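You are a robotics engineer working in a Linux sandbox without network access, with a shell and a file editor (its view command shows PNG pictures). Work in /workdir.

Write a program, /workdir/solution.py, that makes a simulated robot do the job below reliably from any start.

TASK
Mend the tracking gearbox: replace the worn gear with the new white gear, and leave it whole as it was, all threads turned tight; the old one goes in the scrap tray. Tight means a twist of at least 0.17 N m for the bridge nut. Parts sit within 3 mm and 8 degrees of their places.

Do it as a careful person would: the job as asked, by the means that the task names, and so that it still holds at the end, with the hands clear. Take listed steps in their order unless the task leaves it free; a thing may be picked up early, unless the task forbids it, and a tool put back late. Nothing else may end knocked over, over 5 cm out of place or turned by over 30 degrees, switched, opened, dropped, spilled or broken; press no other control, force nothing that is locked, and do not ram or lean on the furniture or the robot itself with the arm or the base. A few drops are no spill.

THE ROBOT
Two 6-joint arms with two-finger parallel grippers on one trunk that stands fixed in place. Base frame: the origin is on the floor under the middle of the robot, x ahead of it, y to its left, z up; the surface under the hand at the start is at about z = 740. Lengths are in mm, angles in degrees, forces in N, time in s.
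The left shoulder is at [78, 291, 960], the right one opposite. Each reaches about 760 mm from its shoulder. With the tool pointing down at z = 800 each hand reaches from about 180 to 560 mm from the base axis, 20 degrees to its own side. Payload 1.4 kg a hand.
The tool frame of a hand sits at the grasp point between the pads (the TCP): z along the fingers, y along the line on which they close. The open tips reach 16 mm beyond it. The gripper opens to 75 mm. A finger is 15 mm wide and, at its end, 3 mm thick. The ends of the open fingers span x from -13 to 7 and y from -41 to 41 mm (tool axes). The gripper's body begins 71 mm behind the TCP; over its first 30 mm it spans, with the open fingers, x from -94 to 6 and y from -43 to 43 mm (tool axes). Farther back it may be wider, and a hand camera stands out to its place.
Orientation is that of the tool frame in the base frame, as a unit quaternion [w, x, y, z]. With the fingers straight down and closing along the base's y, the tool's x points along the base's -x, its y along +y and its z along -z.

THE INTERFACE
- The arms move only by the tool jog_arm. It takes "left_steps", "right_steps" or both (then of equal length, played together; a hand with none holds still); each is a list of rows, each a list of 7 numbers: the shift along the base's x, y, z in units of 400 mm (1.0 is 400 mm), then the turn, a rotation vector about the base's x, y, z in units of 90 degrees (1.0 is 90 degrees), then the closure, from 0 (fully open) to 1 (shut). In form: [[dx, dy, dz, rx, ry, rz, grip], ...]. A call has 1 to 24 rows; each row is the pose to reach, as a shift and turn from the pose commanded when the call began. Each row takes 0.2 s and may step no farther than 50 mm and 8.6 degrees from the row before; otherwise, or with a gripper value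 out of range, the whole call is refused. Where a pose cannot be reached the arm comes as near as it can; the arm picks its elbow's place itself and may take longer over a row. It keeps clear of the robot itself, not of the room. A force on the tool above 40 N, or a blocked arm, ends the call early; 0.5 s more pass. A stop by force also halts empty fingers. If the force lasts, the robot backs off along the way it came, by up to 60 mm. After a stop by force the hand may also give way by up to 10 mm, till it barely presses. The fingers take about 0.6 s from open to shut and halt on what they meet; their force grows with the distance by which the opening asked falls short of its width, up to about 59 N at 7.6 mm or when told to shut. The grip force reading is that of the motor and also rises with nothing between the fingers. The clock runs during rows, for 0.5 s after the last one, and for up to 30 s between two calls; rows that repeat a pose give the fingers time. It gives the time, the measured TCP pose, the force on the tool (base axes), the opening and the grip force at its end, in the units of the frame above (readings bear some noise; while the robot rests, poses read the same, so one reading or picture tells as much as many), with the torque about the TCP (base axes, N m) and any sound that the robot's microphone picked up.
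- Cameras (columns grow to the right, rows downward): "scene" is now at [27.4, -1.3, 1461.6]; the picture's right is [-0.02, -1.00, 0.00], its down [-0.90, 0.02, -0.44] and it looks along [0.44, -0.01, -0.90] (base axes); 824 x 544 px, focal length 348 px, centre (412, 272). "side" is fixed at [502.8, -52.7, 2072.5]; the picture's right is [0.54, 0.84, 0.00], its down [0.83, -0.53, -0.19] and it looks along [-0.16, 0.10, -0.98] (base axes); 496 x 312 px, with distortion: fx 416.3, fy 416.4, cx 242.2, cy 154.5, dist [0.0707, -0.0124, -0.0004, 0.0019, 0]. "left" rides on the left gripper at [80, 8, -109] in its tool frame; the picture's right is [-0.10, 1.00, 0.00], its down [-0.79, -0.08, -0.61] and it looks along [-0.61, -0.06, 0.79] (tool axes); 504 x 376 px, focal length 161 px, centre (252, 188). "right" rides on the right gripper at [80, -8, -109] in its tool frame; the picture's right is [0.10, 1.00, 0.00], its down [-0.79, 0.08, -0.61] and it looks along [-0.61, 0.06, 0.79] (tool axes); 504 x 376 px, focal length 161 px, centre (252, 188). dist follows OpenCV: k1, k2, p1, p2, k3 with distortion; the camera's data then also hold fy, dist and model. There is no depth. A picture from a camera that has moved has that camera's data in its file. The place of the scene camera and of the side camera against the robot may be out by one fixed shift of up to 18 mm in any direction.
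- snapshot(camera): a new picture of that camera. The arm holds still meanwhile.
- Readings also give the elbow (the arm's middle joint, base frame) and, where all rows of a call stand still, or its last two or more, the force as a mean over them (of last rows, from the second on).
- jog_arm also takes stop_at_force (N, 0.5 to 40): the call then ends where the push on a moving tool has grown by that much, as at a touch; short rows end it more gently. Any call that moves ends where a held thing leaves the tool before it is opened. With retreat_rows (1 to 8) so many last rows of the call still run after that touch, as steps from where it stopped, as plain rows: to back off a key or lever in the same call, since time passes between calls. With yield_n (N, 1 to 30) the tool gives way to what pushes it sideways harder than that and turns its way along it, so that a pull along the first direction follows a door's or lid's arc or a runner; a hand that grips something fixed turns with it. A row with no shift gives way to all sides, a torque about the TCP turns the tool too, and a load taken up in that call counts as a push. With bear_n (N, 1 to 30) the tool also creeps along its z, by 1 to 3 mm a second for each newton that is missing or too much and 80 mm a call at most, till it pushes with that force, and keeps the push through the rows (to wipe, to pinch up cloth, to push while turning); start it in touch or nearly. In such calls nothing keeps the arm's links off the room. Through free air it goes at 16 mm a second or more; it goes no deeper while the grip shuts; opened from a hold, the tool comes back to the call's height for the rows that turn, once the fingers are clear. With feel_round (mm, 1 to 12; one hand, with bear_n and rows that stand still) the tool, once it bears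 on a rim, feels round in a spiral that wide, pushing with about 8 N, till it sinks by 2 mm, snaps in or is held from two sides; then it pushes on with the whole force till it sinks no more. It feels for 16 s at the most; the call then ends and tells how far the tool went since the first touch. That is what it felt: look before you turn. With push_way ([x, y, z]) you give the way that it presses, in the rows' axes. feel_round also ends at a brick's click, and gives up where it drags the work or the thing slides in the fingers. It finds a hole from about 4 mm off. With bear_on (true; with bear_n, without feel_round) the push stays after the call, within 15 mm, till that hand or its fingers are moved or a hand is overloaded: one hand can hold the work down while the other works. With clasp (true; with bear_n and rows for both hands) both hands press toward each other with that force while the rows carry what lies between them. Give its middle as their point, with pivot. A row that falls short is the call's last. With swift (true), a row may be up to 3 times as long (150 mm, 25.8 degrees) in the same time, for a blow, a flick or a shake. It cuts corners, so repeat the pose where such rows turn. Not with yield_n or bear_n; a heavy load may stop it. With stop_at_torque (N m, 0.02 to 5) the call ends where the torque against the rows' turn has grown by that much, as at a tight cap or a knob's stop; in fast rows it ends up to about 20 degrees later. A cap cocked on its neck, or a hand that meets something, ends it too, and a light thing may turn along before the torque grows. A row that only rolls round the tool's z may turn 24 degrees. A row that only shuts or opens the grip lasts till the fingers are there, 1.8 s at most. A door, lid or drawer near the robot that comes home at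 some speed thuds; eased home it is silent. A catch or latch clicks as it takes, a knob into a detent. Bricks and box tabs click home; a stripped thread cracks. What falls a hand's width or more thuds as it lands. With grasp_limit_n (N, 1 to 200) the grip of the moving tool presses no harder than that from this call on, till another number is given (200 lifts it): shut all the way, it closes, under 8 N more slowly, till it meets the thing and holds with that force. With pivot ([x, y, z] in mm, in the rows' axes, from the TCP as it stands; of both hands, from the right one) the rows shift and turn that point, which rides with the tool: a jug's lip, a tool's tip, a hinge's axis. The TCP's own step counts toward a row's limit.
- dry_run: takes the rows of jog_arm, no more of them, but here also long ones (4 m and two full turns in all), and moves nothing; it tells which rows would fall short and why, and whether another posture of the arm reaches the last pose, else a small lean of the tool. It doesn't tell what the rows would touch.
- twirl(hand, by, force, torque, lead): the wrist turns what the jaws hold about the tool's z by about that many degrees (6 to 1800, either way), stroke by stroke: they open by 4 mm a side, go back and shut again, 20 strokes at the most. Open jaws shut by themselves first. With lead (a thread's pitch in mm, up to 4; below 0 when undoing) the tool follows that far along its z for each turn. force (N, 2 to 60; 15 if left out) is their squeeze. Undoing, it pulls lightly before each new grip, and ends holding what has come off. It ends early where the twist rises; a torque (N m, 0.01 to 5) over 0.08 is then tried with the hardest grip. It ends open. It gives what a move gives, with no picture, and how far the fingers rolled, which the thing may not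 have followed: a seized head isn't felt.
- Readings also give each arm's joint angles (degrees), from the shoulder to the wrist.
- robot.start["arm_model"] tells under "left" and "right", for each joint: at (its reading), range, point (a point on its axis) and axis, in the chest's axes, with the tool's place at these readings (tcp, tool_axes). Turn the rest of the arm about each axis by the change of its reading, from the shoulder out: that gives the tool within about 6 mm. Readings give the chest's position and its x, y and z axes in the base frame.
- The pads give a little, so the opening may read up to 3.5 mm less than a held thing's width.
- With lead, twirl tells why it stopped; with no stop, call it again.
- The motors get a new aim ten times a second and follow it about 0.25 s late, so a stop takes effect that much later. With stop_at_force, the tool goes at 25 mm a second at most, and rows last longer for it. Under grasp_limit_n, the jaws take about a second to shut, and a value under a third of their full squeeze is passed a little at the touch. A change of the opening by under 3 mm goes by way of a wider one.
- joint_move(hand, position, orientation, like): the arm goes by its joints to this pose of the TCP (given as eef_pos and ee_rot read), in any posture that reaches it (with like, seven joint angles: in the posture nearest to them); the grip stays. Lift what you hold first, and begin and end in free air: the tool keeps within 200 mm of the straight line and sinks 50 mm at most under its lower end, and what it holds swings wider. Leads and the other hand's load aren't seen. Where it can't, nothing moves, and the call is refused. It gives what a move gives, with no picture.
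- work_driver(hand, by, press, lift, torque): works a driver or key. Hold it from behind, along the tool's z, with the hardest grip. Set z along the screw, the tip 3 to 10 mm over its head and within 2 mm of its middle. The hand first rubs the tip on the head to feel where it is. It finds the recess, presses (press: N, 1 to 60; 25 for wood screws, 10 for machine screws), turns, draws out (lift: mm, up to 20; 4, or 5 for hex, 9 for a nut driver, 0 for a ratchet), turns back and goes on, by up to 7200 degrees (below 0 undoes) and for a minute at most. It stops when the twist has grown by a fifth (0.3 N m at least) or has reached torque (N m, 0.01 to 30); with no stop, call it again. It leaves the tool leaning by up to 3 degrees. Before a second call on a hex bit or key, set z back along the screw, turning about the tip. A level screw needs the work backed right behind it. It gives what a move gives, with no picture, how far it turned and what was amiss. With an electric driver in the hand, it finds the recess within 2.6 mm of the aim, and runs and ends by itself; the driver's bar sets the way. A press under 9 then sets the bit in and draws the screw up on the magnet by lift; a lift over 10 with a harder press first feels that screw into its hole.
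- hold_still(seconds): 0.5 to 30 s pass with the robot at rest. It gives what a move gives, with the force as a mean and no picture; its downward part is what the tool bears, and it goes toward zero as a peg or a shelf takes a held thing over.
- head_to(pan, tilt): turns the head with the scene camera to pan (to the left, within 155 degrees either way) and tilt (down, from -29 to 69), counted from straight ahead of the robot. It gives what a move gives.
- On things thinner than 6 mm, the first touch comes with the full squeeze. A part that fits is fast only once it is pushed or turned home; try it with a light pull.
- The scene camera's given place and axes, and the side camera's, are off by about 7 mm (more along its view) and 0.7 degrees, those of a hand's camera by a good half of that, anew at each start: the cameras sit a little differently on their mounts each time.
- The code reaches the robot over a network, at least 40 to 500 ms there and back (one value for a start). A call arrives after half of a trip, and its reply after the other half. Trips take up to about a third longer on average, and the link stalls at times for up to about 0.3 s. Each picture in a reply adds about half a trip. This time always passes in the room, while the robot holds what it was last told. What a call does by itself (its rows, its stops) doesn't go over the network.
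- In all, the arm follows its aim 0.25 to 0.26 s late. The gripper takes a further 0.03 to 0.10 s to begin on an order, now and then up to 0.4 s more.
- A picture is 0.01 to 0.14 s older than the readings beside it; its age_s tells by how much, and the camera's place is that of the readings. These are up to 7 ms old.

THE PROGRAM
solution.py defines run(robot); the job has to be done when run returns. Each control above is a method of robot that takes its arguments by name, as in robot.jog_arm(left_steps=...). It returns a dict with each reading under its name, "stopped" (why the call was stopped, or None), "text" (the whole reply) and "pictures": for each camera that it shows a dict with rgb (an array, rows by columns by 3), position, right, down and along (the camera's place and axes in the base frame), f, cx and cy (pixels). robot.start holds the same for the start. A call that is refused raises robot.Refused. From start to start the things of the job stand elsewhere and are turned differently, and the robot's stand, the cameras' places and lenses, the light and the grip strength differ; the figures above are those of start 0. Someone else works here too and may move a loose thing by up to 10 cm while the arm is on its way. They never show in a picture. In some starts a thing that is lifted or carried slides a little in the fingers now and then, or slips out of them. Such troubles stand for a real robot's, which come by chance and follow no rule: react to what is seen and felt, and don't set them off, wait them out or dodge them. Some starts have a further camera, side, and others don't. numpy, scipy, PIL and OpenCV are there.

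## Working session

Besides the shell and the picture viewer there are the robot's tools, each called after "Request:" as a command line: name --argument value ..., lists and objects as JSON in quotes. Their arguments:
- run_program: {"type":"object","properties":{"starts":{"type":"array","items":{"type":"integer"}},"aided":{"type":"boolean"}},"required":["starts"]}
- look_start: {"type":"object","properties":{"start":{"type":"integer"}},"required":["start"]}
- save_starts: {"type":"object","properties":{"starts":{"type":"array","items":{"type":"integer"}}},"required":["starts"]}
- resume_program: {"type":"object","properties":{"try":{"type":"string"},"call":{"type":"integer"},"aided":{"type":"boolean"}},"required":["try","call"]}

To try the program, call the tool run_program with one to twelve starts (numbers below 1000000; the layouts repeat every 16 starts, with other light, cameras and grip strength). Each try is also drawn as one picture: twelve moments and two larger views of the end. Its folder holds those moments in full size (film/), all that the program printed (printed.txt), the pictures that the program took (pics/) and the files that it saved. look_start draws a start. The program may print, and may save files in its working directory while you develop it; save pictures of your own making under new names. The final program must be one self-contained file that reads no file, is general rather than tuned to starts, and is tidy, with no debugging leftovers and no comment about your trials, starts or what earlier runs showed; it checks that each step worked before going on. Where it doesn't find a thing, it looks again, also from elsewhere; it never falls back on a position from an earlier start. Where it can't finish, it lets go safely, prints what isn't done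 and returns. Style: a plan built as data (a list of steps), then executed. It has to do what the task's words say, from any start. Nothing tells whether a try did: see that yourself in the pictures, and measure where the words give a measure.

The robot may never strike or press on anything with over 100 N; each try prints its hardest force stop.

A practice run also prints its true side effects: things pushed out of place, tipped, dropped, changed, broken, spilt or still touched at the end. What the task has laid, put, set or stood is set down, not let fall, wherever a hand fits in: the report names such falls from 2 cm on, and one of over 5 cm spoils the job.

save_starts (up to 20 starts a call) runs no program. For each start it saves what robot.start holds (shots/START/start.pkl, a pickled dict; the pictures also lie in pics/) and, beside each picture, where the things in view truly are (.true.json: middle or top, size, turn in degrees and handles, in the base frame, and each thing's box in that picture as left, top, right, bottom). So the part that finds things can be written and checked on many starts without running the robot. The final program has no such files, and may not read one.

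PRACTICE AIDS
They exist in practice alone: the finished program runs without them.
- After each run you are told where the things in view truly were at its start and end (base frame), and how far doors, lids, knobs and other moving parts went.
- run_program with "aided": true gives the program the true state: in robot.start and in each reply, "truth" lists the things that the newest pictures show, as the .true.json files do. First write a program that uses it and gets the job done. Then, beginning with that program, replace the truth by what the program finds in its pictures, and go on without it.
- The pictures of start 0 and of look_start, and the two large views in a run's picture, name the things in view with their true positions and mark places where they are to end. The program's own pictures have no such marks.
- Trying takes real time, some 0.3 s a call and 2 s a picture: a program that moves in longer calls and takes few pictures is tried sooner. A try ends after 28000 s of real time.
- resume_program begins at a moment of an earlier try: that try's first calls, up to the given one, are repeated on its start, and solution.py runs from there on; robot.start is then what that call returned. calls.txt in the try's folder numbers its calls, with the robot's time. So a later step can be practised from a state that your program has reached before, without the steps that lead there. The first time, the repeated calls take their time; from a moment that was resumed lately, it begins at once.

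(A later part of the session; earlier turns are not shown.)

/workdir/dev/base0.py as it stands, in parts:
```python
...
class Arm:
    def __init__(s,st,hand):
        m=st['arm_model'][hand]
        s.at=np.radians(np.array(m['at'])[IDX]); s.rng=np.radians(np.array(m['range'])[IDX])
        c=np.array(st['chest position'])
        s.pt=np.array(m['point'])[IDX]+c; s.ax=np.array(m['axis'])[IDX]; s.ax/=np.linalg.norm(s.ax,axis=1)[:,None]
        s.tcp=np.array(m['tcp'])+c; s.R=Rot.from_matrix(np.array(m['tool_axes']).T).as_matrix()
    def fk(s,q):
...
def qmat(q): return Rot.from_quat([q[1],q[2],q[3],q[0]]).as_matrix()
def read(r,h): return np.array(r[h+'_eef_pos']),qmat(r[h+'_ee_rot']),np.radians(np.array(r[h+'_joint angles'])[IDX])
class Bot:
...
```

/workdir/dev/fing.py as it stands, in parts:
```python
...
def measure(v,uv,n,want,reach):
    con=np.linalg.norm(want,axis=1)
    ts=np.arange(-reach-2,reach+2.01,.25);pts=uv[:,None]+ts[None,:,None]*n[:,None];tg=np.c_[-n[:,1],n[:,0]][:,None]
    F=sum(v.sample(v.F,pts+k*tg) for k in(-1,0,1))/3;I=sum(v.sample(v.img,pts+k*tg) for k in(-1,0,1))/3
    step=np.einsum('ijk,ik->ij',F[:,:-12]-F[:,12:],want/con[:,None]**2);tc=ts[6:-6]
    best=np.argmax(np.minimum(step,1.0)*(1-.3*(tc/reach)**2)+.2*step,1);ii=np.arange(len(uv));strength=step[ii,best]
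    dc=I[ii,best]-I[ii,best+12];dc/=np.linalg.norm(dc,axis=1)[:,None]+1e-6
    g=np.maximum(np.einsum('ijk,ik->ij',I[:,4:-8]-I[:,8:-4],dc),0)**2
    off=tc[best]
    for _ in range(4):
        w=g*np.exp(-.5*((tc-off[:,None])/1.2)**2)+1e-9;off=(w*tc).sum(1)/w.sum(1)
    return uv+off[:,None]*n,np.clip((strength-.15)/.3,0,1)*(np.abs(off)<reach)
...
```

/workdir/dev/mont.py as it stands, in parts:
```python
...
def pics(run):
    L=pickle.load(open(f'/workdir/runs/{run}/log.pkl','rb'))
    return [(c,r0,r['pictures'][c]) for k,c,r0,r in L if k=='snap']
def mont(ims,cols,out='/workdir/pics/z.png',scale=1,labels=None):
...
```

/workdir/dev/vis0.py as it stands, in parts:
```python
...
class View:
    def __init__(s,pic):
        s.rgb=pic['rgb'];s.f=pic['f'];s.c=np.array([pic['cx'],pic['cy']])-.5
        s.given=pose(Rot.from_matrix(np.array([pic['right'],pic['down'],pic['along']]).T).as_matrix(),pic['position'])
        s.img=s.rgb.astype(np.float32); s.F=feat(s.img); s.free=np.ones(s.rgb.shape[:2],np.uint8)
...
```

```bash
mkdir -p /workdir/dev/src; cd /workdir/dev/src; cat > a_geometry.py <<'EOF'
"""Replace the worn gear of the tracking gearbox.

Everything is measured against the gearbox itself: a model of it is fitted to
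the hand cameras' pictures, which tells where the fingers truly are. Lengths
are in mm; angles are in radians unless a name or a comment says degrees.
"""
from collections import namedtuple

import cv2
import numpy as np
from scipy.optimize import least_squares
from scipy.spatial.transform import Rotation

UP = np.array([0.0, 0.0, 1.0])


class Trouble(Exception):
    """A step did not work."""


# ---------------------------------------------------------------- geometry

def turn(vector):
    return cv2.Rodrigues(np.array(vector, float))[0]


def turn_of(matrix):
    return Rotation.from_matrix(matrix).as_rotvec()


def pose(rotation=np.eye(3), place=(0, 0, 0)):
    out = np.eye(4)
    out[:3, :3], out[:3, 3] = rotation, place
    return out


def shift(x=0.0, y=0.0, z=0.0):
    return pose(place=(x, y, z))


def inverse(frame):
    return pose(frame[:3, :3].T, -frame[:3, :3].T @ frame[:3, 3])


def apply(frame, points):
    return np.asarray(points, float) @ frame[:3, :3].T + frame[:3, 3]


def twist(step, about=np.zeros(3)):
    """The motion that shifts a point by step[:3] and turns round it by step[3:]."""
    rotation = turn(step[3:])
    return pose(rotation, about - rotation @ about + step[:3])


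def difference(to, start):
    """Shift of the origin and turn from one frame to another."""
    return np.r_[to[:3, 3] - start[:3, 3], turn_of(to[:3, :3] @ start[:3, :3].T)]


def moved(frame, step):
    return twist(step, frame[:3, 3]) @ frame


def skew(v):
    return np.array([[0, -v[2], v[1]], [v[2], 0, -v[0]], [-v[1], v[0], 0]])


def carry(lever):
    """Maps a small shift and turn at one point to those at that point plus lever."""
    out = np.eye(6)
    out[:3, 3:] = -skew(lever)
    return out


def heading(frame):
    return np.arctan2(frame[1, 1], frame[0, 1]) - np.pi / 2


def tilt(frame):
    return np.arccos(np.clip(frame[2, 2], -1, 1))


def level(frame):
    """The same frame, stood upright by the shortest turn."""
    axis = np.cross(frame[:3, 2], UP)
    return moved(frame, np.r_[0, 0, 0, axis * tilt(frame) / max(np.linalg.norm(axis), 1e-9)])


def pointing_down(yaw, lean):
    """Tool axes for a yaw and a lean about the closing line, both in degrees."""
    return turn(np.radians(yaw) * UP) @ turn([0, -np.radians(lean), 0]) @ np.diag([-1.0, 1.0, -1.0])


EOF
cat > b_models.py <<'EOF'
# ---------------------------------------------------------------- shapes of the things

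COLOURS = {
    "wood": (165, 135, 92), "dark": (58, 62, 70), "steel": (135, 135, 125), "hole": (45, 45, 42),
    "brass": (150, 110, 22), "orange": (190, 75, 25), "blue": (45, 70, 175), "worn": (140, 105, 65),
    "white": (195, 195, 185), "red": (140, 25, 25),
}

# An upright box (half sizes a, b) or cylinder (radius a). "edges" tells which
# of its edges are worth measuring: its "outline", the rim of its "top", or None.
Solid = namedtuple("Solid", "round colour x y low high a b edges")


def box(colour, x, y, low, high, a, b, edges="outline"):
    return Solid(False, colour, x, y, low, high, a, b, edges)


def cylinder(colour, x, y, low, high, radius, edges="outline"):
    return Solid(True, colour, x, y, low, high, radius, radius, edges)


def gear_shape(colour, hub, rim=28.4):
    return [cylinder(colour, 0, 0, 0, 7.5, rim), cylinder(colour, 0, 0, 7.5, 18, hub, None),
            cylinder("hole", 0, 0, 18, 18.02, 3.0, "top")]


# The gearbox's frame lies on the board under its middle, y towards the motor.
POSTS = (105.0, -105.0)
SHAFTS = (24.0, -13.5, -51.0)
STUD_TOP, SHAFT_TOP = 90.0, 76.0
CHASSIS = (
    [box("dark", 0, 0, 24, 30.6, 44.4, 119.3), cylinder("brass", 0, 61.5, 33, 41, 9, None)]
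    + [cylinder("steel", 0, y, 30.6, 71, 6.8) for y in POSTS]
    + [cylinder("steel", 0, y, 71, STUD_TOP, 3) for y in POSTS]
    + [cylinder("steel", 0, y, 30.6, SHAFT_TOP, 2.5) for y in SHAFTS]
    + [cylinder("hole", x, y, 0, 24, 9, None) for x in (-35, 35) for y in (-108, 108)]
)
RESTS = [box("wood", 110, y, 0, 10, 22, 4, None) for y in (-50, 50)]
BOARD_X, BOARD_Y = (-130.0, 190.0), (-330.0, 330.0)
NUT = [cylinder("brass", 0, 0, 4.3, 14.8, 12.35), cylinder("brass", 0, 0, 0, 4.3, 7, None),
       cylinder("hole", 0, 0, 14.8, 14.82, 3.6, "top")]
PLATE = ([box("steel", 0, 0, 0, 6, 12.1, 118.1)]
         + [cylinder("hole", 0, y, 6, 6.02, 3.6, "top") for y in SHAFTS])
TRAY = ([box("red", 0, 0, 0, 4, 52, 52, None)]
        + [box("red", s * 53.5, 0, 0, 25, 1.5, 55) for s in (-1, 1)]
        + [box("red", 0, s * 53.5, 0, 25, 55, 1.5) for s in (-1, 1)])

# seat: the part's foot in the gearbox's frame; pin: top of what it slides onto;
# width: across the grip; tips: height of the fingertips over its foot when held.
Kind = namedtuple("Kind", "solids seat pin width tips")
KINDS = {
    "left nut": Kind(NUT, (0, POSTS[0], 77), STUD_TOP, 25, 4.5),
    "right nut": Kind(NUT, (0, POSTS[1], 77), STUD_TOP, 25, 4.5),
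    "plate": Kind(PLATE, (0, 0, 71), STUD_TOP, 24, 0.5),
    "orange gear": Kind(gear_shape("orange", 7), (0, SHAFTS[2], 51), SHAFT_TOP, 14, 9.5),
    "blue gear": Kind(gear_shape("blue", 9), (0, SHAFTS[1], 42), SHAFT_TOP, 18, 9.5),
    "worn gear": Kind(gear_shape("worn", 9, 27), (0, SHAFTS[0], 33), SHAFT_TOP, 18, 9.5),
    "white gear": Kind(gear_shape("white", 9), (0, SHAFTS[0], 33), SHAFT_TOP, 18, 9.5),
    "tray": Kind(TRAY, None, None, None, None),
}


def offset_solids(solids, by):
    return [s._replace(x=s.x + by[0], y=s.y + by[1], low=s.low + by[2], high=s.high + by[2]) for s in solids]


def ray_depth(solid, origin, rays):
    """How far along each ray the solid is met (infinite where it is missed)."""
    x, y = origin[0] - solid.x, origin[1] - solid.y
    with np.errstate(divide="ignore", invalid="ignore"):
        spans = [((solid.low - origin[2]) / rays[:, 2], (solid.high - origin[2]) / rays[:, 2])]
        if solid.round:
            a, b = rays[:, 0] ** 2 + rays[:, 1] ** 2, x * rays[:, 0] + y * rays[:, 1]
            root = np.sqrt(b * b - a * (x * x + y * y - solid.a ** 2))
            spans.append(((-b - root) / a, (-b + root) / a))
        else:
            spans.append(((-solid.a - x) / rays[:, 0], (solid.a - x) / rays[:, 0]))
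            spans.append(((-solid.b - y) / rays[:, 1], (solid.b - y) / rays[:, 1]))
        enter = np.max([np.minimum(*span) for span in spans], 0)
        leave = np.min([np.maximum(*span) for span in spans], 0)
        return np.where((enter < leave) & (enter > 0), enter, np.inf)


def clearance(points, bodies):
    """The least distance from any of the points to any solid of the bodies."""
    least = np.inf
    for frame, solids in bodies:
        local = apply(inverse(frame), points)
        for s in solids:
            x, y = np.abs(local[:, 0] - s.x), np.abs(local[:, 1] - s.y)
            z = np.maximum(s.low - local[:, 2], local[:, 2] - s.high)
            gaps = np.c_[np.hypot(x, y) - s.a, z] if s.round else np.c_[x - s.a, y - s.b, z]
            least = min(least, (np.linalg.norm(np.maximum(gaps, 0), axis=1) + np.minimum(gaps.max(1), 0)).min())
    return least


def segment(start, end, outward, count):
    """Points on a straight edge, each with the edge's direction and its outward side."""
    start, end = np.array(start, float), np.array(end, float)
    along = (end - start) / np.linalg.norm(end - start)
    points = start + (end - start) * ((np.arange(count) + 0.5) / count)[:, None]
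    return np.hstack([points, np.tile(np.r_[along, outward], (count, 1))])


def outline(solid, eye, spacing=2.5):
    """Edge points of a solid as seen from the eye, in the form that segment gives."""
    middle = np.array([solid.x, solid.y, (solid.low + solid.high) / 2])
    half = np.array([solid.a, solid.b, (solid.high - solid.low) / 2])
    eye = eye - middle
    rows = []

    def straight(centre, reach, outward):
        count = max(1, int(2 * np.linalg.norm(reach) / spacing))
        rows.append(segment(middle + centre - reach, middle + centre + reach, outward, count))

    if not solid.round:
        axes = np.eye(3)
        for i, j, k in ((0, 1, 2), (0, 2, 1), (1, 2, 0)):
            for si, sj in ((-1, -1), (-1, 1), (1, -1), (1, 1)):
                if (si * eye[i] > half[i]) != (sj * eye[j] > half[j]):
                    outward = si * axes[i] + sj * axes[j]
                    straight(outward * half, axes[k] * half[k], outward)
        return np.vstack(rows)
    angles = np.linspace(0, 2 * np.pi, max(16, int(9 * solid.a / spacing)), endpoint=False)
    radial = np.c_[np.cos(angles), np.sin(angles), 0 * angles]
    around = np.cross(UP, radial)
    if solid.edges == "top":
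        return np.hstack([middle + radial * solid.a + half[2] * UP, around, radial])
    for end in (-1, 1):
        shown = (radial @ eye > solid.a) != (end * eye[2] > half[2])
        rows.append(np.hstack([middle + radial * solid.a + end * half[2] * UP, around, radial + end * UP])[shown])
    distance = np.hypot(eye[0], eye[1])
    if distance > 1.2 * solid.a:
        for side in (-1, 1):
            angle = np.arctan2(eye[1], eye[0]) + side * np.arccos(solid.a / distance)
            outward = np.array([np.cos(angle), np.sin(angle), 0])
            straight(outward * solid.a, half[2] * UP, outward)
    return np.vstack(rows)


# ---------------------------------------------------------------- shape of the hand (tool frame)

TIP = 15.0


def finger_back(z):
    return -8.5 - 0.87 * np.maximum(12.5 - z, 0)


def finger_thickness(z):
    return 2.8 + 0.18 * (14 - z) + 0.24 * np.maximum(-13.5 - z, 0)


def finger_edges(gap):
    """The edges of the two fingers that the hand's own camera sees."""
    g = gap / 2
    one = np.vstack([
        segment((6, g + 2.7, 13), (6, g + 7.3, -12.5), (0, 1, 0), 14),
        segment((6, g + 8.2, -14.5), (6, g + 21.5, -46.5), (0, 1, 0), 20),
        segment((6, g + 0.3, 14.25), (6, g + 2.5, 14.25), (0, 0, 1), 3),
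        segment((4, g - 0.2, 14), (-7, g - 0.2, 14), (0, -1, 0), 5),
        segment((-10.5, g + 0.2, 10.4), (-22, g + 0.35, -2.7), (0, -1, 0), 9)])
    return np.vstack([one, one * np.tile([1, -1, 1], 3)])


def hand_hulls(gap):
    """Corner points of convex pieces that together cover the hand as its camera sees it."""
    hulls = [[(x, y, z) for x in (7, -60) for y in (-75, 75) for z in (-58, -105)]]
    for side in (-1, 1):
        for heights in ((14.3, -13.5), (-13.5, -72)):
            hulls.append([(x, side * (gap / 2 + y), z) for z in heights
                          for x in (6, finger_back(z)) for y in (0, finger_thickness(z))])
    return hulls


def hand_points(gap):
    """Points on the fingers, the gripper's body and the camera, to test for clearance."""
    points = [(x, side * (gap / 2 + y), z) for z in np.arange(TIP, -60, -5) for side in (-1, 1)
              for x in np.linspace(finger_back(z), 7, int(-finger_back(z) / 6) + 2)
              for y in (0, finger_thickness(z))]
    points += [(x, y, -60) for x in np.linspace(-94, 6, 11) for y in np.linspace(-60, 60, 13)]
    points += [(80 + x, y, -109 + z) for x in (-18, 0, 18) for y in (-24, -12, 0, 12, 24) for z in (-18, 0, 18)]
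    return np.array(points)


EOF
cat > c_vision.py <<'EOF'
# ---------------------------------------------------------------- pictures

def shade(rgb):
    """Two colour ratios and a weak brightness term, all logarithmic, so shadows count for little."""
    log = np.log(np.asarray(rgb, np.float32) + 12)
    red, green, blue = log[..., 0], log[..., 1], log[..., 2]
    return np.stack([red - green, blue - green, 0.12 * red + 0.24 * green + 0.04 * blue], -1)


COLOUR_NAMES = list(COLOURS)
SHADES = shade([COLOURS[name] for name in COLOUR_NAMES])

# frame: the fitted pose in the camera's frame; information: how firmly the edges
# fix it, about centre; matched: edge points that were found; share: their part of all.
Fit = namedtuple("Fit", "frame centre information matched share")


class View:
    """One picture. A body is a pair (pose in the camera's frame, solids)."""

    def __init__(self, picture):
        self.image = np.asarray(picture["rgb"], np.float32)
        self.shades = shade(self.image)
        self.focal = picture["f"]
        self.middle = np.array([picture["cx"], picture["cy"]]) - 0.5
        axes = np.array([picture["right"], picture["down"], picture["along"]], float).T
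        self.given = pose(turn(turn_of(axes)), picture["position"])
        self.free = np.ones(self.image.shape[:2], np.float32)

    def project(self, points):
        return self.focal * points[..., :2] / np.maximum(points[..., 2:], 1.0) + self.middle

    def rays(self, pixels):
        return np.concatenate([(pixels - self.middle) / self.focal, np.ones(pixels.shape[:-1] + (1,))], -1)

    @staticmethod
    def sample(image, pixels, how=cv2.INTER_CUBIC):
        pixels = pixels.astype(np.float32)
        return cv2.remap(image, pixels[..., 0], pixels[..., 1], how, borderMode=cv2.BORDER_CONSTANT)

    def is_free(self, pixels):
        return self.sample(self.free, pixels[None], cv2.INTER_LINEAR)[0] > 0.99

    def hide(self, hulls, frame):
        """Leaves out what lies behind these convex pieces."""
        hidden = np.zeros(self.free.shape, np.uint8)
        for hull in hulls:
            pixels = np.clip(self.project(apply(frame, hull)), -4000, 4000)
            cv2.fillConvexPoly(hidden, cv2.convexHull(np.round(pixels).astype(np.int32)), 1)
        self.free[cv2.dilate(hidden, np.ones((5, 5), np.uint8)) > 0] = 0

    def cast(self, bodies, pixels):
        """Depth and colour number of the nearest solid at each pixel; the ground is wood."""
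        rays = self.rays(pixels)
        depth, colour = np.full(len(rays), np.inf), np.zeros(len(rays), int)
        for frame, solids in bodies:
            back = inverse(frame)
            local = rays @ back[:3, :3].T
            for solid in solids:
                met = ray_depth(solid, back[:3, 3], local)
                nearer = met < depth
                depth[nearer], colour[nearer] = met[nearer], COLOUR_NAMES.index(solid.colour)
        return depth, colour

    def normals(self, frame, edges):
        """Where edge points fall in the picture, and the outward direction there."""
        points = edges[:, :3]
        pixels = self.project(apply(frame, points))
        along = self.project(apply(frame, points + 0.05 * edges[:, 3:6])) - pixels
        outward = self.project(apply(frame, points + 0.05 * edges[:, 6:9])) - pixels
        normal = np.c_[along[:, 1], -along[:, 0]] / (np.linalg.norm(along, axis=1)[:, None] + 1e-12)
        return pixels, normal * np.sign(np.sum(normal * outward, 1))[:, None]

    def measure(self, pixels, normal, contrast, reach):
        """Finds, along each normal, the edge with the expected contrast; gives places and weights."""
        steps = np.arange(-reach - 2, reach + 2.01, 0.25)
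        lines = pixels[:, None] + steps[None, :, None] * normal[:, None]
        aside = np.c_[-normal[:, 1], normal[:, 0]][:, None]
        shades, colours = (sum(self.sample(image, lines + k * aside) for k in (-1, 0, 1)) / 3
                           for image in (self.shades, self.image))
        steps, rows = steps[6:-6], np.arange(len(pixels))
        strength = np.einsum("ijk,ik->ij", shades[:, :-12] - shades[:, 12:],
                             contrast / np.sum(contrast ** 2, 1)[:, None])
        best = np.argmax(np.minimum(strength, 1) * (1 - 0.3 * (steps / reach) ** 2) + 0.2 * strength, 1)
        jump = colours[rows, best] - colours[rows, best + 12]
        slope = np.maximum(np.einsum("ijk,ik->ij", colours[:, 4:-8] - colours[:, 8:-4], jump), 0) ** 2
        offset = steps[best]
        for _ in range(4):
            weight = slope * np.exp(-0.5 * ((steps - offset[:, None]) / 1.2) ** 2) + 1e-9
            offset = (weight * steps).sum(1) / weight.sum(1)
        weight = np.clip((strength[rows, best] - 0.15) / 0.3, 0, 1) * (np.abs(offset) < reach)
        return pixels + offset[:, None] * normal, weight

    def visible_edges(self, frame, solids, others):
        """The body's edge points that should show, with their pixels, normals and contrasts."""
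        eye = inverse(frame)[:3, 3]
        edges = np.vstack([outline(solid, eye) for solid in solids if solid.edges])
        pixels, normal = self.normals(frame, edges)
        depth = apply(frame, edges[:, :3])[:, 2]
        size = np.array(self.free.shape[::-1])
        keep = (depth > 20) & np.all((pixels > 6) & (pixels < size - 7), 1) & self.is_free(pixels)
        points, pixels, normal, depth = edges[keep, :3], pixels[keep], normal[keep], depth[keep]
        probes = np.vstack([pixels + k * normal for k in (-1.3, -0.15, 0.15, 1.5)])
        met, colour = (a.reshape(4, -1) for a in self.cast([(frame, solids)] + list(others), probes))
        contrast = SHADES[colour[1]] - SHADES[colour[2]]
        keep = (np.all(met[1:3] > depth - 3, 0) & (colour[0] == colour[1]) & (colour[2] == colour[3])
                & (np.linalg.norm(contrast, axis=1) > 0.15))
        return points[keep], pixels[keep], normal[keep], contrast[keep]

    def solve(self, frame, guess, centre, doubt, points, found, normal, weight, scale):
        """The pose that brings the points onto their edges, held near the guess by its doubt (a covariance)."""
        stiffness = np.linalg.inv(doubt)
        for _ in range(5):
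            seen = apply(frame, points)
            miss = np.sum(normal * (self.project(seen) - found), 1)
            slope = np.c_[normal, -np.sum(normal * seen[:, :2], 1) / seen[:, 2]] * self.focal / seen[:, 2:]
            jacobian = np.c_[slope, np.cross(seen - centre, slope)]
            trust = weight / (1 + (miss / scale) ** 2)
            information = jacobian.T @ (jacobian * trust[:, None])
            motion = frame @ inverse(guess)
            strayed = np.r_[apply(motion, centre) - centre, turn_of(motion[:3, :3])]
            step = np.linalg.solve(information + stiffness, -jacobian.T @ (trust * miss) - stiffness @ strayed)
            frame = twist(step, centre) @ frame
        matched = int(np.sum((weight > 0.3) & (np.abs(miss) < 0.9)))
        return Fit(frame, centre, information, matched, matched / len(points))

    def fit(self, guess, solids, others, centre, doubt, reaches=(5, 3, 2.5), start=None):
        """Fits a body's edges to the picture."""
        fit = Fit(guess if start is None else start, centre, np.zeros((6, 6)), 0, 0.0)
        for reach in reaches:
            points, pixels, normal, contrast = self.visible_edges(fit.frame, solids, others)
            if len(points) < 8:
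                return fit._replace(matched=0, share=0.0)
            found, weight = self.measure(pixels, normal, contrast, reach)
            fit = self.solve(fit.frame, guess, centre, doubt, points, found, normal,
                             weight * self.is_free(found), 0.22 * reach)
        return fit

    def search(self, guess, solids, span=50, angles=(-6, -3, 0, 3, 6), scales=(0.93, 1, 1.07)):
        """A rough pose for a body that may lie up to span pixels from the guess, by its colours."""
        height, width = self.free.shape
        pixels = np.stack(np.meshgrid(np.arange(0, width, 2), np.arange(0, height, 2)), -1) + 0.5
        shape, pad = pixels.shape[:2], span // 2
        depth, colour = (a.reshape(shape) for a in self.cast([(guess, solids)], pixels.reshape(-1, 2)))
        rows, columns = np.nonzero(np.isfinite(depth))
        if len(rows) < 10:
            return guess
        near = cv2.dilate(np.isfinite(depth).astype(np.float32), np.ones((9, 9), np.uint8))
        shades, free = (cv2.resize(a, shape[::-1], interpolation=cv2.INTER_AREA) for a in (self.shades, self.free))
        likeness = {c: np.pad((np.exp(-8 * np.sum((shades - SHADES[c]) ** 2, -1)) - 0.3) * free, pad)
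                    for c in np.unique(colour[near > 0])}
        best, motion = -np.inf, None
        for angle in angles:
            for scale in scales:
                warp, score = cv2.getRotationMatrix2D((columns.mean(), rows.mean()), angle, scale), 0
                for c, like in likeness.items():
                    patch = cv2.warpAffine((colour == c) * near, warp, shape[::-1])
                    score = score + cv2.matchTemplate(like, patch, cv2.TM_CCORR) / np.sqrt(patch.sum() + 20) / scale
                _, top, _, place = cv2.minMaxLoc(score)
                if top > best:
                    best, motion = top, warp + np.c_[np.zeros((2, 2)), np.array(place) - pad]
        some = np.linspace(0, len(rows) - 1, 200).astype(int)
        rows, columns = rows[some], columns[some]
        points = self.rays(pixels[rows, columns]) * depth[rows, columns][:, None]
        target = 2 * np.c_[columns, rows, np.ones(len(rows))] @ motion.T + 0.5

        def misses(step):
            return np.r_[(self.project(apply(twist(step), points)) - target).ravel() / 30, step[:3] / 10, step[3:] / 0.06]
        return twist(least_squares(misses, np.zeros(6)).x) @ guess


def spread(mm, degrees):
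    """A pose's covariance from its scatter in place and in turn (one number or three each)."""
    return np.diag(np.r_[np.broadcast_to(mm, 3), np.radians(np.broadcast_to(degrees, 3))] ** 2)


def turned(covariance, rotation):
    both = np.kron(np.eye(2), rotation)
    return both @ covariance @ both.T


def find_mount(views, gaps, nominal):
    """Where the camera sits on its hand, from the fingers' edges in some of its pictures."""
    guess = inverse(nominal)
    edges = [finger_edges(gap) for gap in gaps]
    shifts = np.stack(np.meshgrid(*[np.arange(-12.0, 12.1)] * 3), -1).reshape(-1, 3)
    score = -3e-4 * len(views) * np.sum(shifts ** 2, 1)
    for view, edge in zip(views, edges):
        normal = view.normals(guess, edge)[1]
        pixels = view.project(apply(guess, edge[:, :3])[None] + shifts[:, None])
        light = cv2.GaussianBlur(view.shades[..., 2], (0, 0), 0.8)
        step = view.sample(light, pixels + 1.8 * normal) - view.sample(light, pixels - 1.8 * normal)
        score += np.clip(step / 0.3, -0.3, 1).mean(1)
    frame = shift(*shifts[score.argmax()]) @ guess
    for reach in (3, 2.5, 2.5):
        columns = []
        for view, edge in zip(views, edges):
            pixels, normal = view.normals(frame, edge)
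            found, weight = view.measure(pixels, normal, np.tile([-0.1, 0.15, -0.35], (len(edge), 1)), reach)
            columns.append((edge[:, :3], found, normal, weight))
        fit = views[0].solve(frame, guess, np.zeros(3), spread(4, 0.25),
                             *(np.concatenate(column) for column in zip(*columns)), 0.5)
        frame = fit.frame
    return inverse(frame), fit.share


EOF
cat > d_hand.py <<'EOF'
# ---------------------------------------------------------------- arms

class Chain:
    """The kinematics of one arm, as its motors read them."""
    JOINTS = [0, 1, 3, 4, 5, 6]

    def __init__(self, start, side):
        model, chest = start["arm_model"][side], np.array(start["chest position"])
        self.zero = np.radians(model["at"])[self.JOINTS]
        self.low, self.high = np.radians(model["range"])[self.JOINTS].T
        self.points = np.array(model["point"])[self.JOINTS] + chest
        self.axes = np.array(model["axis"])[self.JOINTS]
        self.axes /= np.linalg.norm(self.axes, axis=1)[:, None]
        self.tool = pose(turn(turn_of(np.array(model["tool_axes"]).T)), np.array(model["tcp"]) + chest)

    def forward(self, joints):
        """The tool's pose, its Jacobian and a point on each joint's axis."""
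        frame, points, axes = np.eye(4), [], []
        for point, axis, angle in zip(self.points, self.axes, joints - self.zero):
            points.append(frame[:3, :3] @ point + frame[:3, 3])
            axes.append(frame[:3, :3] @ axis)
            rotation = turn(axis * angle)
            frame = frame @ pose(rotation, point - rotation @ point)
        frame, points, axes = frame @ self.tool, np.array(points), np.array(axes)
        return frame, np.vstack([np.cross(axes, frame[:3, 3] - points).T, axes.T]), points

    def backward(self, target, joints=None):
        """Joint angles that reach the target, or None; without a start, those with the elbow up."""
        if joints is None:
            wrist = apply(target, (-44, 0, -166)) - self.points[0]
            bearing = np.arctan2(wrist[1], wrist[0])
            roll = (heading(target) - bearing + np.pi) % (2 * np.pi) - np.pi
            joints = np.array([bearing * self.axes[0, 2], 0.6, 1.4, 0.9, np.pi / 2, -roll * self.axes[0, 2]])
        weights = np.repeat([1.0, 200.0], 3)
        for _ in range(25):
            frame, jacobian, _ = self.forward(joints)
            miss = weights * np.r_[target[:3, 3] - frame[:3, 3],
                                   cv2.Rodrigues(target[:3, :3] @ frame[:3, :3].T)[0].ravel()]
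            if np.linalg.norm(miss) < 0.02:
                return joints
            jacobian = jacobian * weights[:, None]
            step = np.linalg.solve(jacobian.T @ jacobian + 4 * np.eye(6), jacobian.T @ miss)
            joints = np.clip(joints + step / max(1, np.abs(step).max() / 0.4), self.low, self.high)
        return None

    def room(self, joints):
        """How far the joints are from their ends, and the elbow from stretching, in degrees."""
        return np.degrees(min((joints - self.low).min(), (self.high - joints).min(), joints[2] - np.radians(25)))


class Truing:
    """Learns from pictures how far the tool truly lies from where the motors read it.

    A Kalman filter over the weights of a linear model: joint offsets, sag, play,
    fixed shifts and turns, and a last term that holds only near the present pose.
    """
    LINKS = ((1.3, 1, 2), (1.0, 2, 3), (0.45, 3, 4), (1.1, 5, 6))  # kg, midway between two points

    def __init__(self, chain):
        self.chain = chain
        self.weights = np.zeros(self.terms(chain.zero, np.zeros(6))[1].shape[1])
        self.doubt = np.eye(len(self.weights))

    def terms(self, joints, play):
        frame, jacobian, points = self.chain.forward(joints)
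        ends = np.vstack([points, frame[:3, 3]])
        load = np.zeros(6)
        for mass, first, second in self.LINKS:
            lever = (ends[first] + ends[second]) / 2 - points
            load[:first + 1] -= 0.00981 * mass * np.sum(jacobian[3:].T * np.cross(lever, UP), 1)[:first + 1]
        per_degree = np.radians(jacobian)
        return frame, np.hstack([
            per_degree * 1.2,
            per_degree * load * (0, 0.05, 0.1, 0.5, 1.0, 0),
            per_degree * play * (0.15, 0.04, 0.04, 0.08, 0.1, 0.1),
            per_degree * np.sin(joints) * 0.4,
            per_degree * np.cos(joints) * 0.4,
            np.sqrt(spread(12, 2.5)),
            carry(frame[:3, 3] - (420, 0, 800))[:, 3:] * np.radians(0.6),
            np.kron(np.eye(2), frame[:3, :3]) @ np.sqrt(spread(1, 1)),
            np.sqrt(spread(0.4, 0.15))])

    def pose(self, joints, play):
        frame, terms = self.terms(joints, play)
        return moved(frame, terms @ self.weights)

    def covariance(self, joints, play):
        terms = self.terms(joints, play)[1]
        return terms @ self.doubt @ terms.T

    def wander(self, angle):
        """Forgets the local term as the joints move on."""
        keep = np.ones(len(self.weights))
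        keep[-6:] = np.exp(-angle / np.radians(8))
        self.weights *= keep
        self.doubt = self.doubt * np.outer(keep, keep) + np.diag(1 - keep ** 2)

    def learn(self, joints, play, seen, noise):
        frame, terms = self.terms(joints, play)
        gain = self.doubt @ terms.T @ np.linalg.inv(terms @ self.doubt @ terms.T + noise)
        self.weights += gain @ (difference(seen, frame) - terms @ self.weights)
        self.doubt -= gain @ terms @ self.doubt


class Hand:
    """One arm with its gripper and camera. Its poses are true ones, in the gearbox's world."""
    FRICTION = np.radians([0.18, 0.58, 0.40, 0.18, 0.25, 0.26])  # how far each joint trails its command
    STIFFNESS = np.array([80, 80, 80, 30, 10, 10]) * 1000.0      # N mm per radian
    OPEN = 75.0

    def __init__(self, robot, side):
        self.robot, self.side = robot, side
        self.sign = 1 if side == "left" else -1
        self.chain = Chain(robot.start, side)
        self.truing = Truing(self.chain)
        axes = np.array([[-0.0976 * self.sign, -0.7875, -0.6087], [0.9952, -0.0770 * self.sign, -0.0598 * self.sign],
                         [0, -0.6117, 0.7911]])
        self.mount = pose(turn(turn_of(axes)), (80, 8 * self.sign, -109.3))
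        self.play = np.zeros(6)
        self.closure = 0.0
        self.joints = self.chain.zero
        self.note(robot.start)
        self.command = self.chain.forward(self.joints)[0]

    def note(self, reply):
        """Takes in the readings; the position, being read more finely, refines the joint angles."""
        self.reply = reply
        joints = np.radians(reply[self.side + "_joint angles"])[Chain.JOINTS]
        frame, jacobian, _ = self.chain.forward(joints)
        reach = jacobian[:3]
        miss = np.array(reply[self.side + "_eef_pos"]) - frame[:3, 3]
        joints = joints + reach.T @ np.linalg.solve(reach @ reach.T + 1e4 * np.eye(3), miss)
        self.truing.wander(np.abs(joints - self.joints).max())
        self.joints = joints
        self.gap = reply[self.side + "_finger_gap"]

    @property
    def tool(self):
        return self.truing.pose(self.joints, self.play)

    def joints_for(self, target, start=None):
        """The readings at which the tool truly has the target's pose, or None."""
        joints, error = start, difference(self.tool, self.chain.forward(self.joints)[0])
        for _ in range(2):
            joints = self.chain.backward(moved(target, -error), joints)
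            if joints is None:
                return None
            play = np.where(np.abs(joints - self.joints) > np.radians(0.2), np.sign(joints - self.joints), self.play)
            error = self.truing.terms(joints, play)[1] @ self.truing.weights
        return self.chain.backward(moved(target, -error), joints)

    def send(self, commands, **options):
        """Plays commanded joint angles, one row each; tells whether all of them ran."""
        frames = [self.chain.forward(np.clip(c, self.chain.low + 0.01, self.chain.high - 0.01))[0] for c in commands]
        first = difference(frames[0], self.command)
        count = int(max(np.linalg.norm(first[:3]) / 45, np.linalg.norm(first[3:]) / np.radians(8.4))) + 1
        frames = [moved(self.command, first * k / count) for k in range(1, count)] + frames
        for k in range(0, len(frames), 24):
            rows = [[*(difference(frame, self.command) / np.repeat([400, np.pi / 2], 3)), self.closure]
                    for frame in frames[k:k + 24]]
            reply = self.robot.jog_arm(**{self.side + "_steps": rows}, **options)
            self.note(reply)
            self.command = frames[k:k + 24][-1]
            if reply["stopped"] or "out of reach" in reply["text"]:
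                self.command = self.chain.forward(self.joints)[0]
                return False
        return True

    def follow(self, path, push=(0, 0, 0), **options):
        """Takes the joints along a path, leading each by its friction and by the give of a push (N)."""
        anchor, lead, commands = self.joints, np.zeros(6), []
        for joints in path:
            moving = np.abs(joints - anchor) > np.radians(0.06)
            lead = np.where(moving, np.sign(joints - anchor), lead)
            anchor = np.where(moving, joints, anchor)
            give = self.chain.forward(joints)[1][:3].T @ push / self.STIFFNESS
            commands.append(joints + lead * self.FRICTION + give)
        self.play = np.where(lead != 0, lead, self.play)
        return self.send(commands, **options)

    def line(self, target, step=30.0, start=None):
        """A joint path on which the tool goes straight to the target, step mm a row."""
        joints = self.joints if start is None else start
        goal = self.joints_for(target, joints)
        if goal is None:
            raise Trouble(f"the {self.side} hand cannot reach that far")
        here = self.chain.forward(joints)[0]
        way = difference(self.chain.forward(goal)[0], here)
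        count = int(max(np.linalg.norm(way[:3]) / step, np.linalg.norm(way[3:]) / np.radians(7))) + 1
        path = []
        for k in range(1, count + 1):
            joints = self.chain.backward(moved(here, way * k / count), joints)
            if joints is None:
                raise Trouble(f"the {self.side} hand cannot go straight there")
            path.append(joints)
        return path

    def sweep(self, start, goal):
        """A path that is straight in the joints, and so always within reach."""
        count = 1
        while True:
            path = [start + (goal - start) * k / count for k in range(count + 1)]
            frames = [self.chain.forward(joints)[0] for joints in path]
            steps = np.array([difference(b, a) for a, b in zip(frames, frames[1:])])
            over = max(np.linalg.norm(steps[:, :3], axis=1).max() / 36,
                       np.linalg.norm(steps[:, 3:], axis=1).max() / np.radians(7.4))
            if over <= 1:
                return path[1:]
            count = int(count * over) + 1

    def glide(self, target, step=30.0, **options):
        return self.follow(self.line(target, step), **options)

    def travel(self, target, height):
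        """Goes up to the height, over and down to the target."""
        above = shift(z=max(0, height - target[2, 3])) @ target
        goal = self.joints_for(above)
        if goal is None:
            raise Trouble(f"the {self.side} hand cannot reach that far")
        rise = height - self.tool[2, 3]
        path = self.line(shift(z=rise) @ self.tool) if rise > 3 else []
        path += self.sweep(path[-1] if path else self.joints, goal)
        if above[2, 3] > target[2, 3]:
            path += self.line(target, 20, goal)
        if not self.follow(path):
            raise Trouble(f"the {self.side} hand was stopped on its way: {self.reply['stopped']}")

    def fingers(self, gap, force=200):
        """Opens or shuts the fingers while the arm keeps its command."""
        self.closure = float(np.clip(1 - gap / self.OPEN, 0, 1))
        self.note(self.robot.jog_arm(**{self.side + "_steps": [[0] * 6 + [self.closure]]}, grasp_limit_n=force))

    def picture(self):
        view = View(self.robot.snapshot(camera=self.side)["pictures"][self.side])
        view.hide(hand_hulls(self.gap), inverse(self.mount))
        return view


EOF
```

```text
(no output)
```

```bash
cd /workdir/dev; cat > lib.py <<'EOF'
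import glob,os,pickle,json,sys,time
_d=os.path.dirname(os.path.abspath(__file__))
exec(compile(''.join(open(f).read() for f in sorted(glob.glob(_d+'/src/[a-y]_*.py'))),'src','exec'))
from mont import mont,scat
np.set_printoptions(precision=2,suppress=True,linewidth=180)
def start(s): return pickle.load(open(f'/workdir/shots/{s}/start.pkl','rb'))
def truth(s):
    T={}
    for f in glob.glob(f'/workdir/shots/{s}/pics/*.true.json'):
        for t in json.load(open(f))['things']:
            if 'centre' in t: T[t['name']]=t
    return T
EOF
cat > t10.py <<'EOF'
from lib import *
for s in range(16):
    st=start(s);T=truth(s);c=np.array(T['gearbox chassis']['centre'])*[1,1,0];o=[]
    for cam in('scene','left','right'):
        v=View(st['pictures'][cam])
        P=c+np.array([(x,y,749) for x in np.arange(-110,170,10) for y in np.arange(-300,300,10)])
        S=v.sample(v.shades,v.project(apply(inverse(v.given),P))[None])[0];S=S[(S[:,0]>.05)&(S[:,0]<.5)&(S[:,1]<-.15)]
        a=v.shades.reshape(-1,3);a=a[(a[:,0]>.05)&(a[:,0]<.5)&(a[:,1]<-.15)]
        o+=[np.median(S,0),np.median(a,0)]
    print(s,*o)
print(SHADES[0])
EOF
python3 t10.py
```

```text
0 [ 0.17 -0.34  1.87] [ 0.21 -0.36  1.85] [ 0.13 -0.32  1.94] [ 0.15 -0.34  1.88] [ 0.15 -0.37  1.91] [ 0.18 -0.38  1.89]
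1 [ 0.17 -0.28  1.97] [ 0.2  -0.3   1.91] [ 0.17 -0.3   1.96] [ 0.2  -0.31  1.9 ] [ 0.17 -0.3   1.95] [ 0.2  -0.3   1.94]
2 [ 0.17 -0.31  1.94] [ 0.21 -0.32  1.89] [ 0.17 -0.33  1.97] [ 0.21 -0.34  1.9 ] [ 0.16 -0.37  1.96] [ 0.19 -0.37  1.94]
3 [ 0.15 -0.3   1.94] [ 0.2  -0.32  1.88] [ 0.21 -0.32  1.91] [ 0.24 -0.31  1.88] [ 0.16 -0.32  1.95] [ 0.2  -0.31  1.92]
4 [ 0.19 -0.31  1.86] [ 0.23 -0.32  1.83] [ 0.16 -0.33  1.89] [ 0.19 -0.32  1.85] [ 0.17 -0.33  1.95] [ 0.21 -0.33  1.95]
5 [ 0.14 -0.33  2.02] [ 0.17 -0.33  1.98] [ 0.13 -0.33  2.04] [ 0.16 -0.35  1.96] [ 0.16 -0.36  1.99] [ 0.18 -0.36  1.96]
6 [ 0.2  -0.31  2.  ] [ 0.23 -0.32  1.94] [ 0.11 -0.29  1.98] [ 0.13 -0.29  1.94] [ 0.15 -0.29  1.98] [ 0.18 -0.29  1.96]
7 [ 0.11 -0.26  1.94] [ 0.14 -0.27  1.92] [ 0.14 -0.3   2.03] [ 0.18 -0.3   2.  ] [ 0.11 -0.28  2.03] [ 0.14 -0.28  2.02]
8 [ 0.16 -0.34  1.9 ] [ 0.19 -0.35  1.88] [ 0.17 -0.36  1.91] [ 0.19 -0.37  1.88] [ 0.17 -0.34  1.93] [ 0.19 -0.35  1.88]
9 [ 0.14 -0.28  1.95] [ 0.18 -0.29  1.9 ] [ 0.15 -0.3   1.94] [ 0.18 -0.29  1.89] [ 0.21 -0.31  1.95] [ 0.24 -0.3   1.91]
10 [ 0.17 -0.38  1.88] [ 0.21 -0.39  1.84] [ 0.16 -0.39  1.95] [ 0.19 -0.39  1.9 ] [ 0.13 -0.34  1.94] [ 0.16 -0.34  1.91]
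11 [ 0.19 -0.4   1.89] [ 0.23 -0.4   1.89] [ 0.15 -0.37  1.99] [ 0.19 -0.39  1.95] [ 0.13 -0.35  2.  ] [ 0.17 -0.35  1.95]
12 [ 0.15 -0.32  1.94] [ 0.19 -0.32  1.9 ] [ 0.21 -0.35  1.93] [ 0.23 -0.37  1.84] [ 0.14 -0.32  1.73] [ 0.16 -0.32  1.7 ]
13 [ 0.14 -0.3   1.91] [ 0.18 -0.31  1.87] [ 0.15 -0.31  1.96] [ 0.18 -0.31  1.89] [ 0.2  -0.34  1.93] [ 0.23 -0.33  1.9 ]
14 [ 0.18 -0.35  1.88] [ 0.22 -0.34  1.85] [ 0.13 -0.31  1.9 ] [ 0.15 -0.32  1.86] [ 0.16 -0.3   1.95] [ 0.19 -0.29  1.93]
15 [ 0.22 -0.34  2.  ] [ 0.24 -0.31  1.94] [ 0.2  -0.35  2.01] [ 0.23 -0.36  1.92] [ 0.18 -0.35  2.04] [ 0.21 -0.34  2.01]
[ 0.19 -0.35  2.  ]
```

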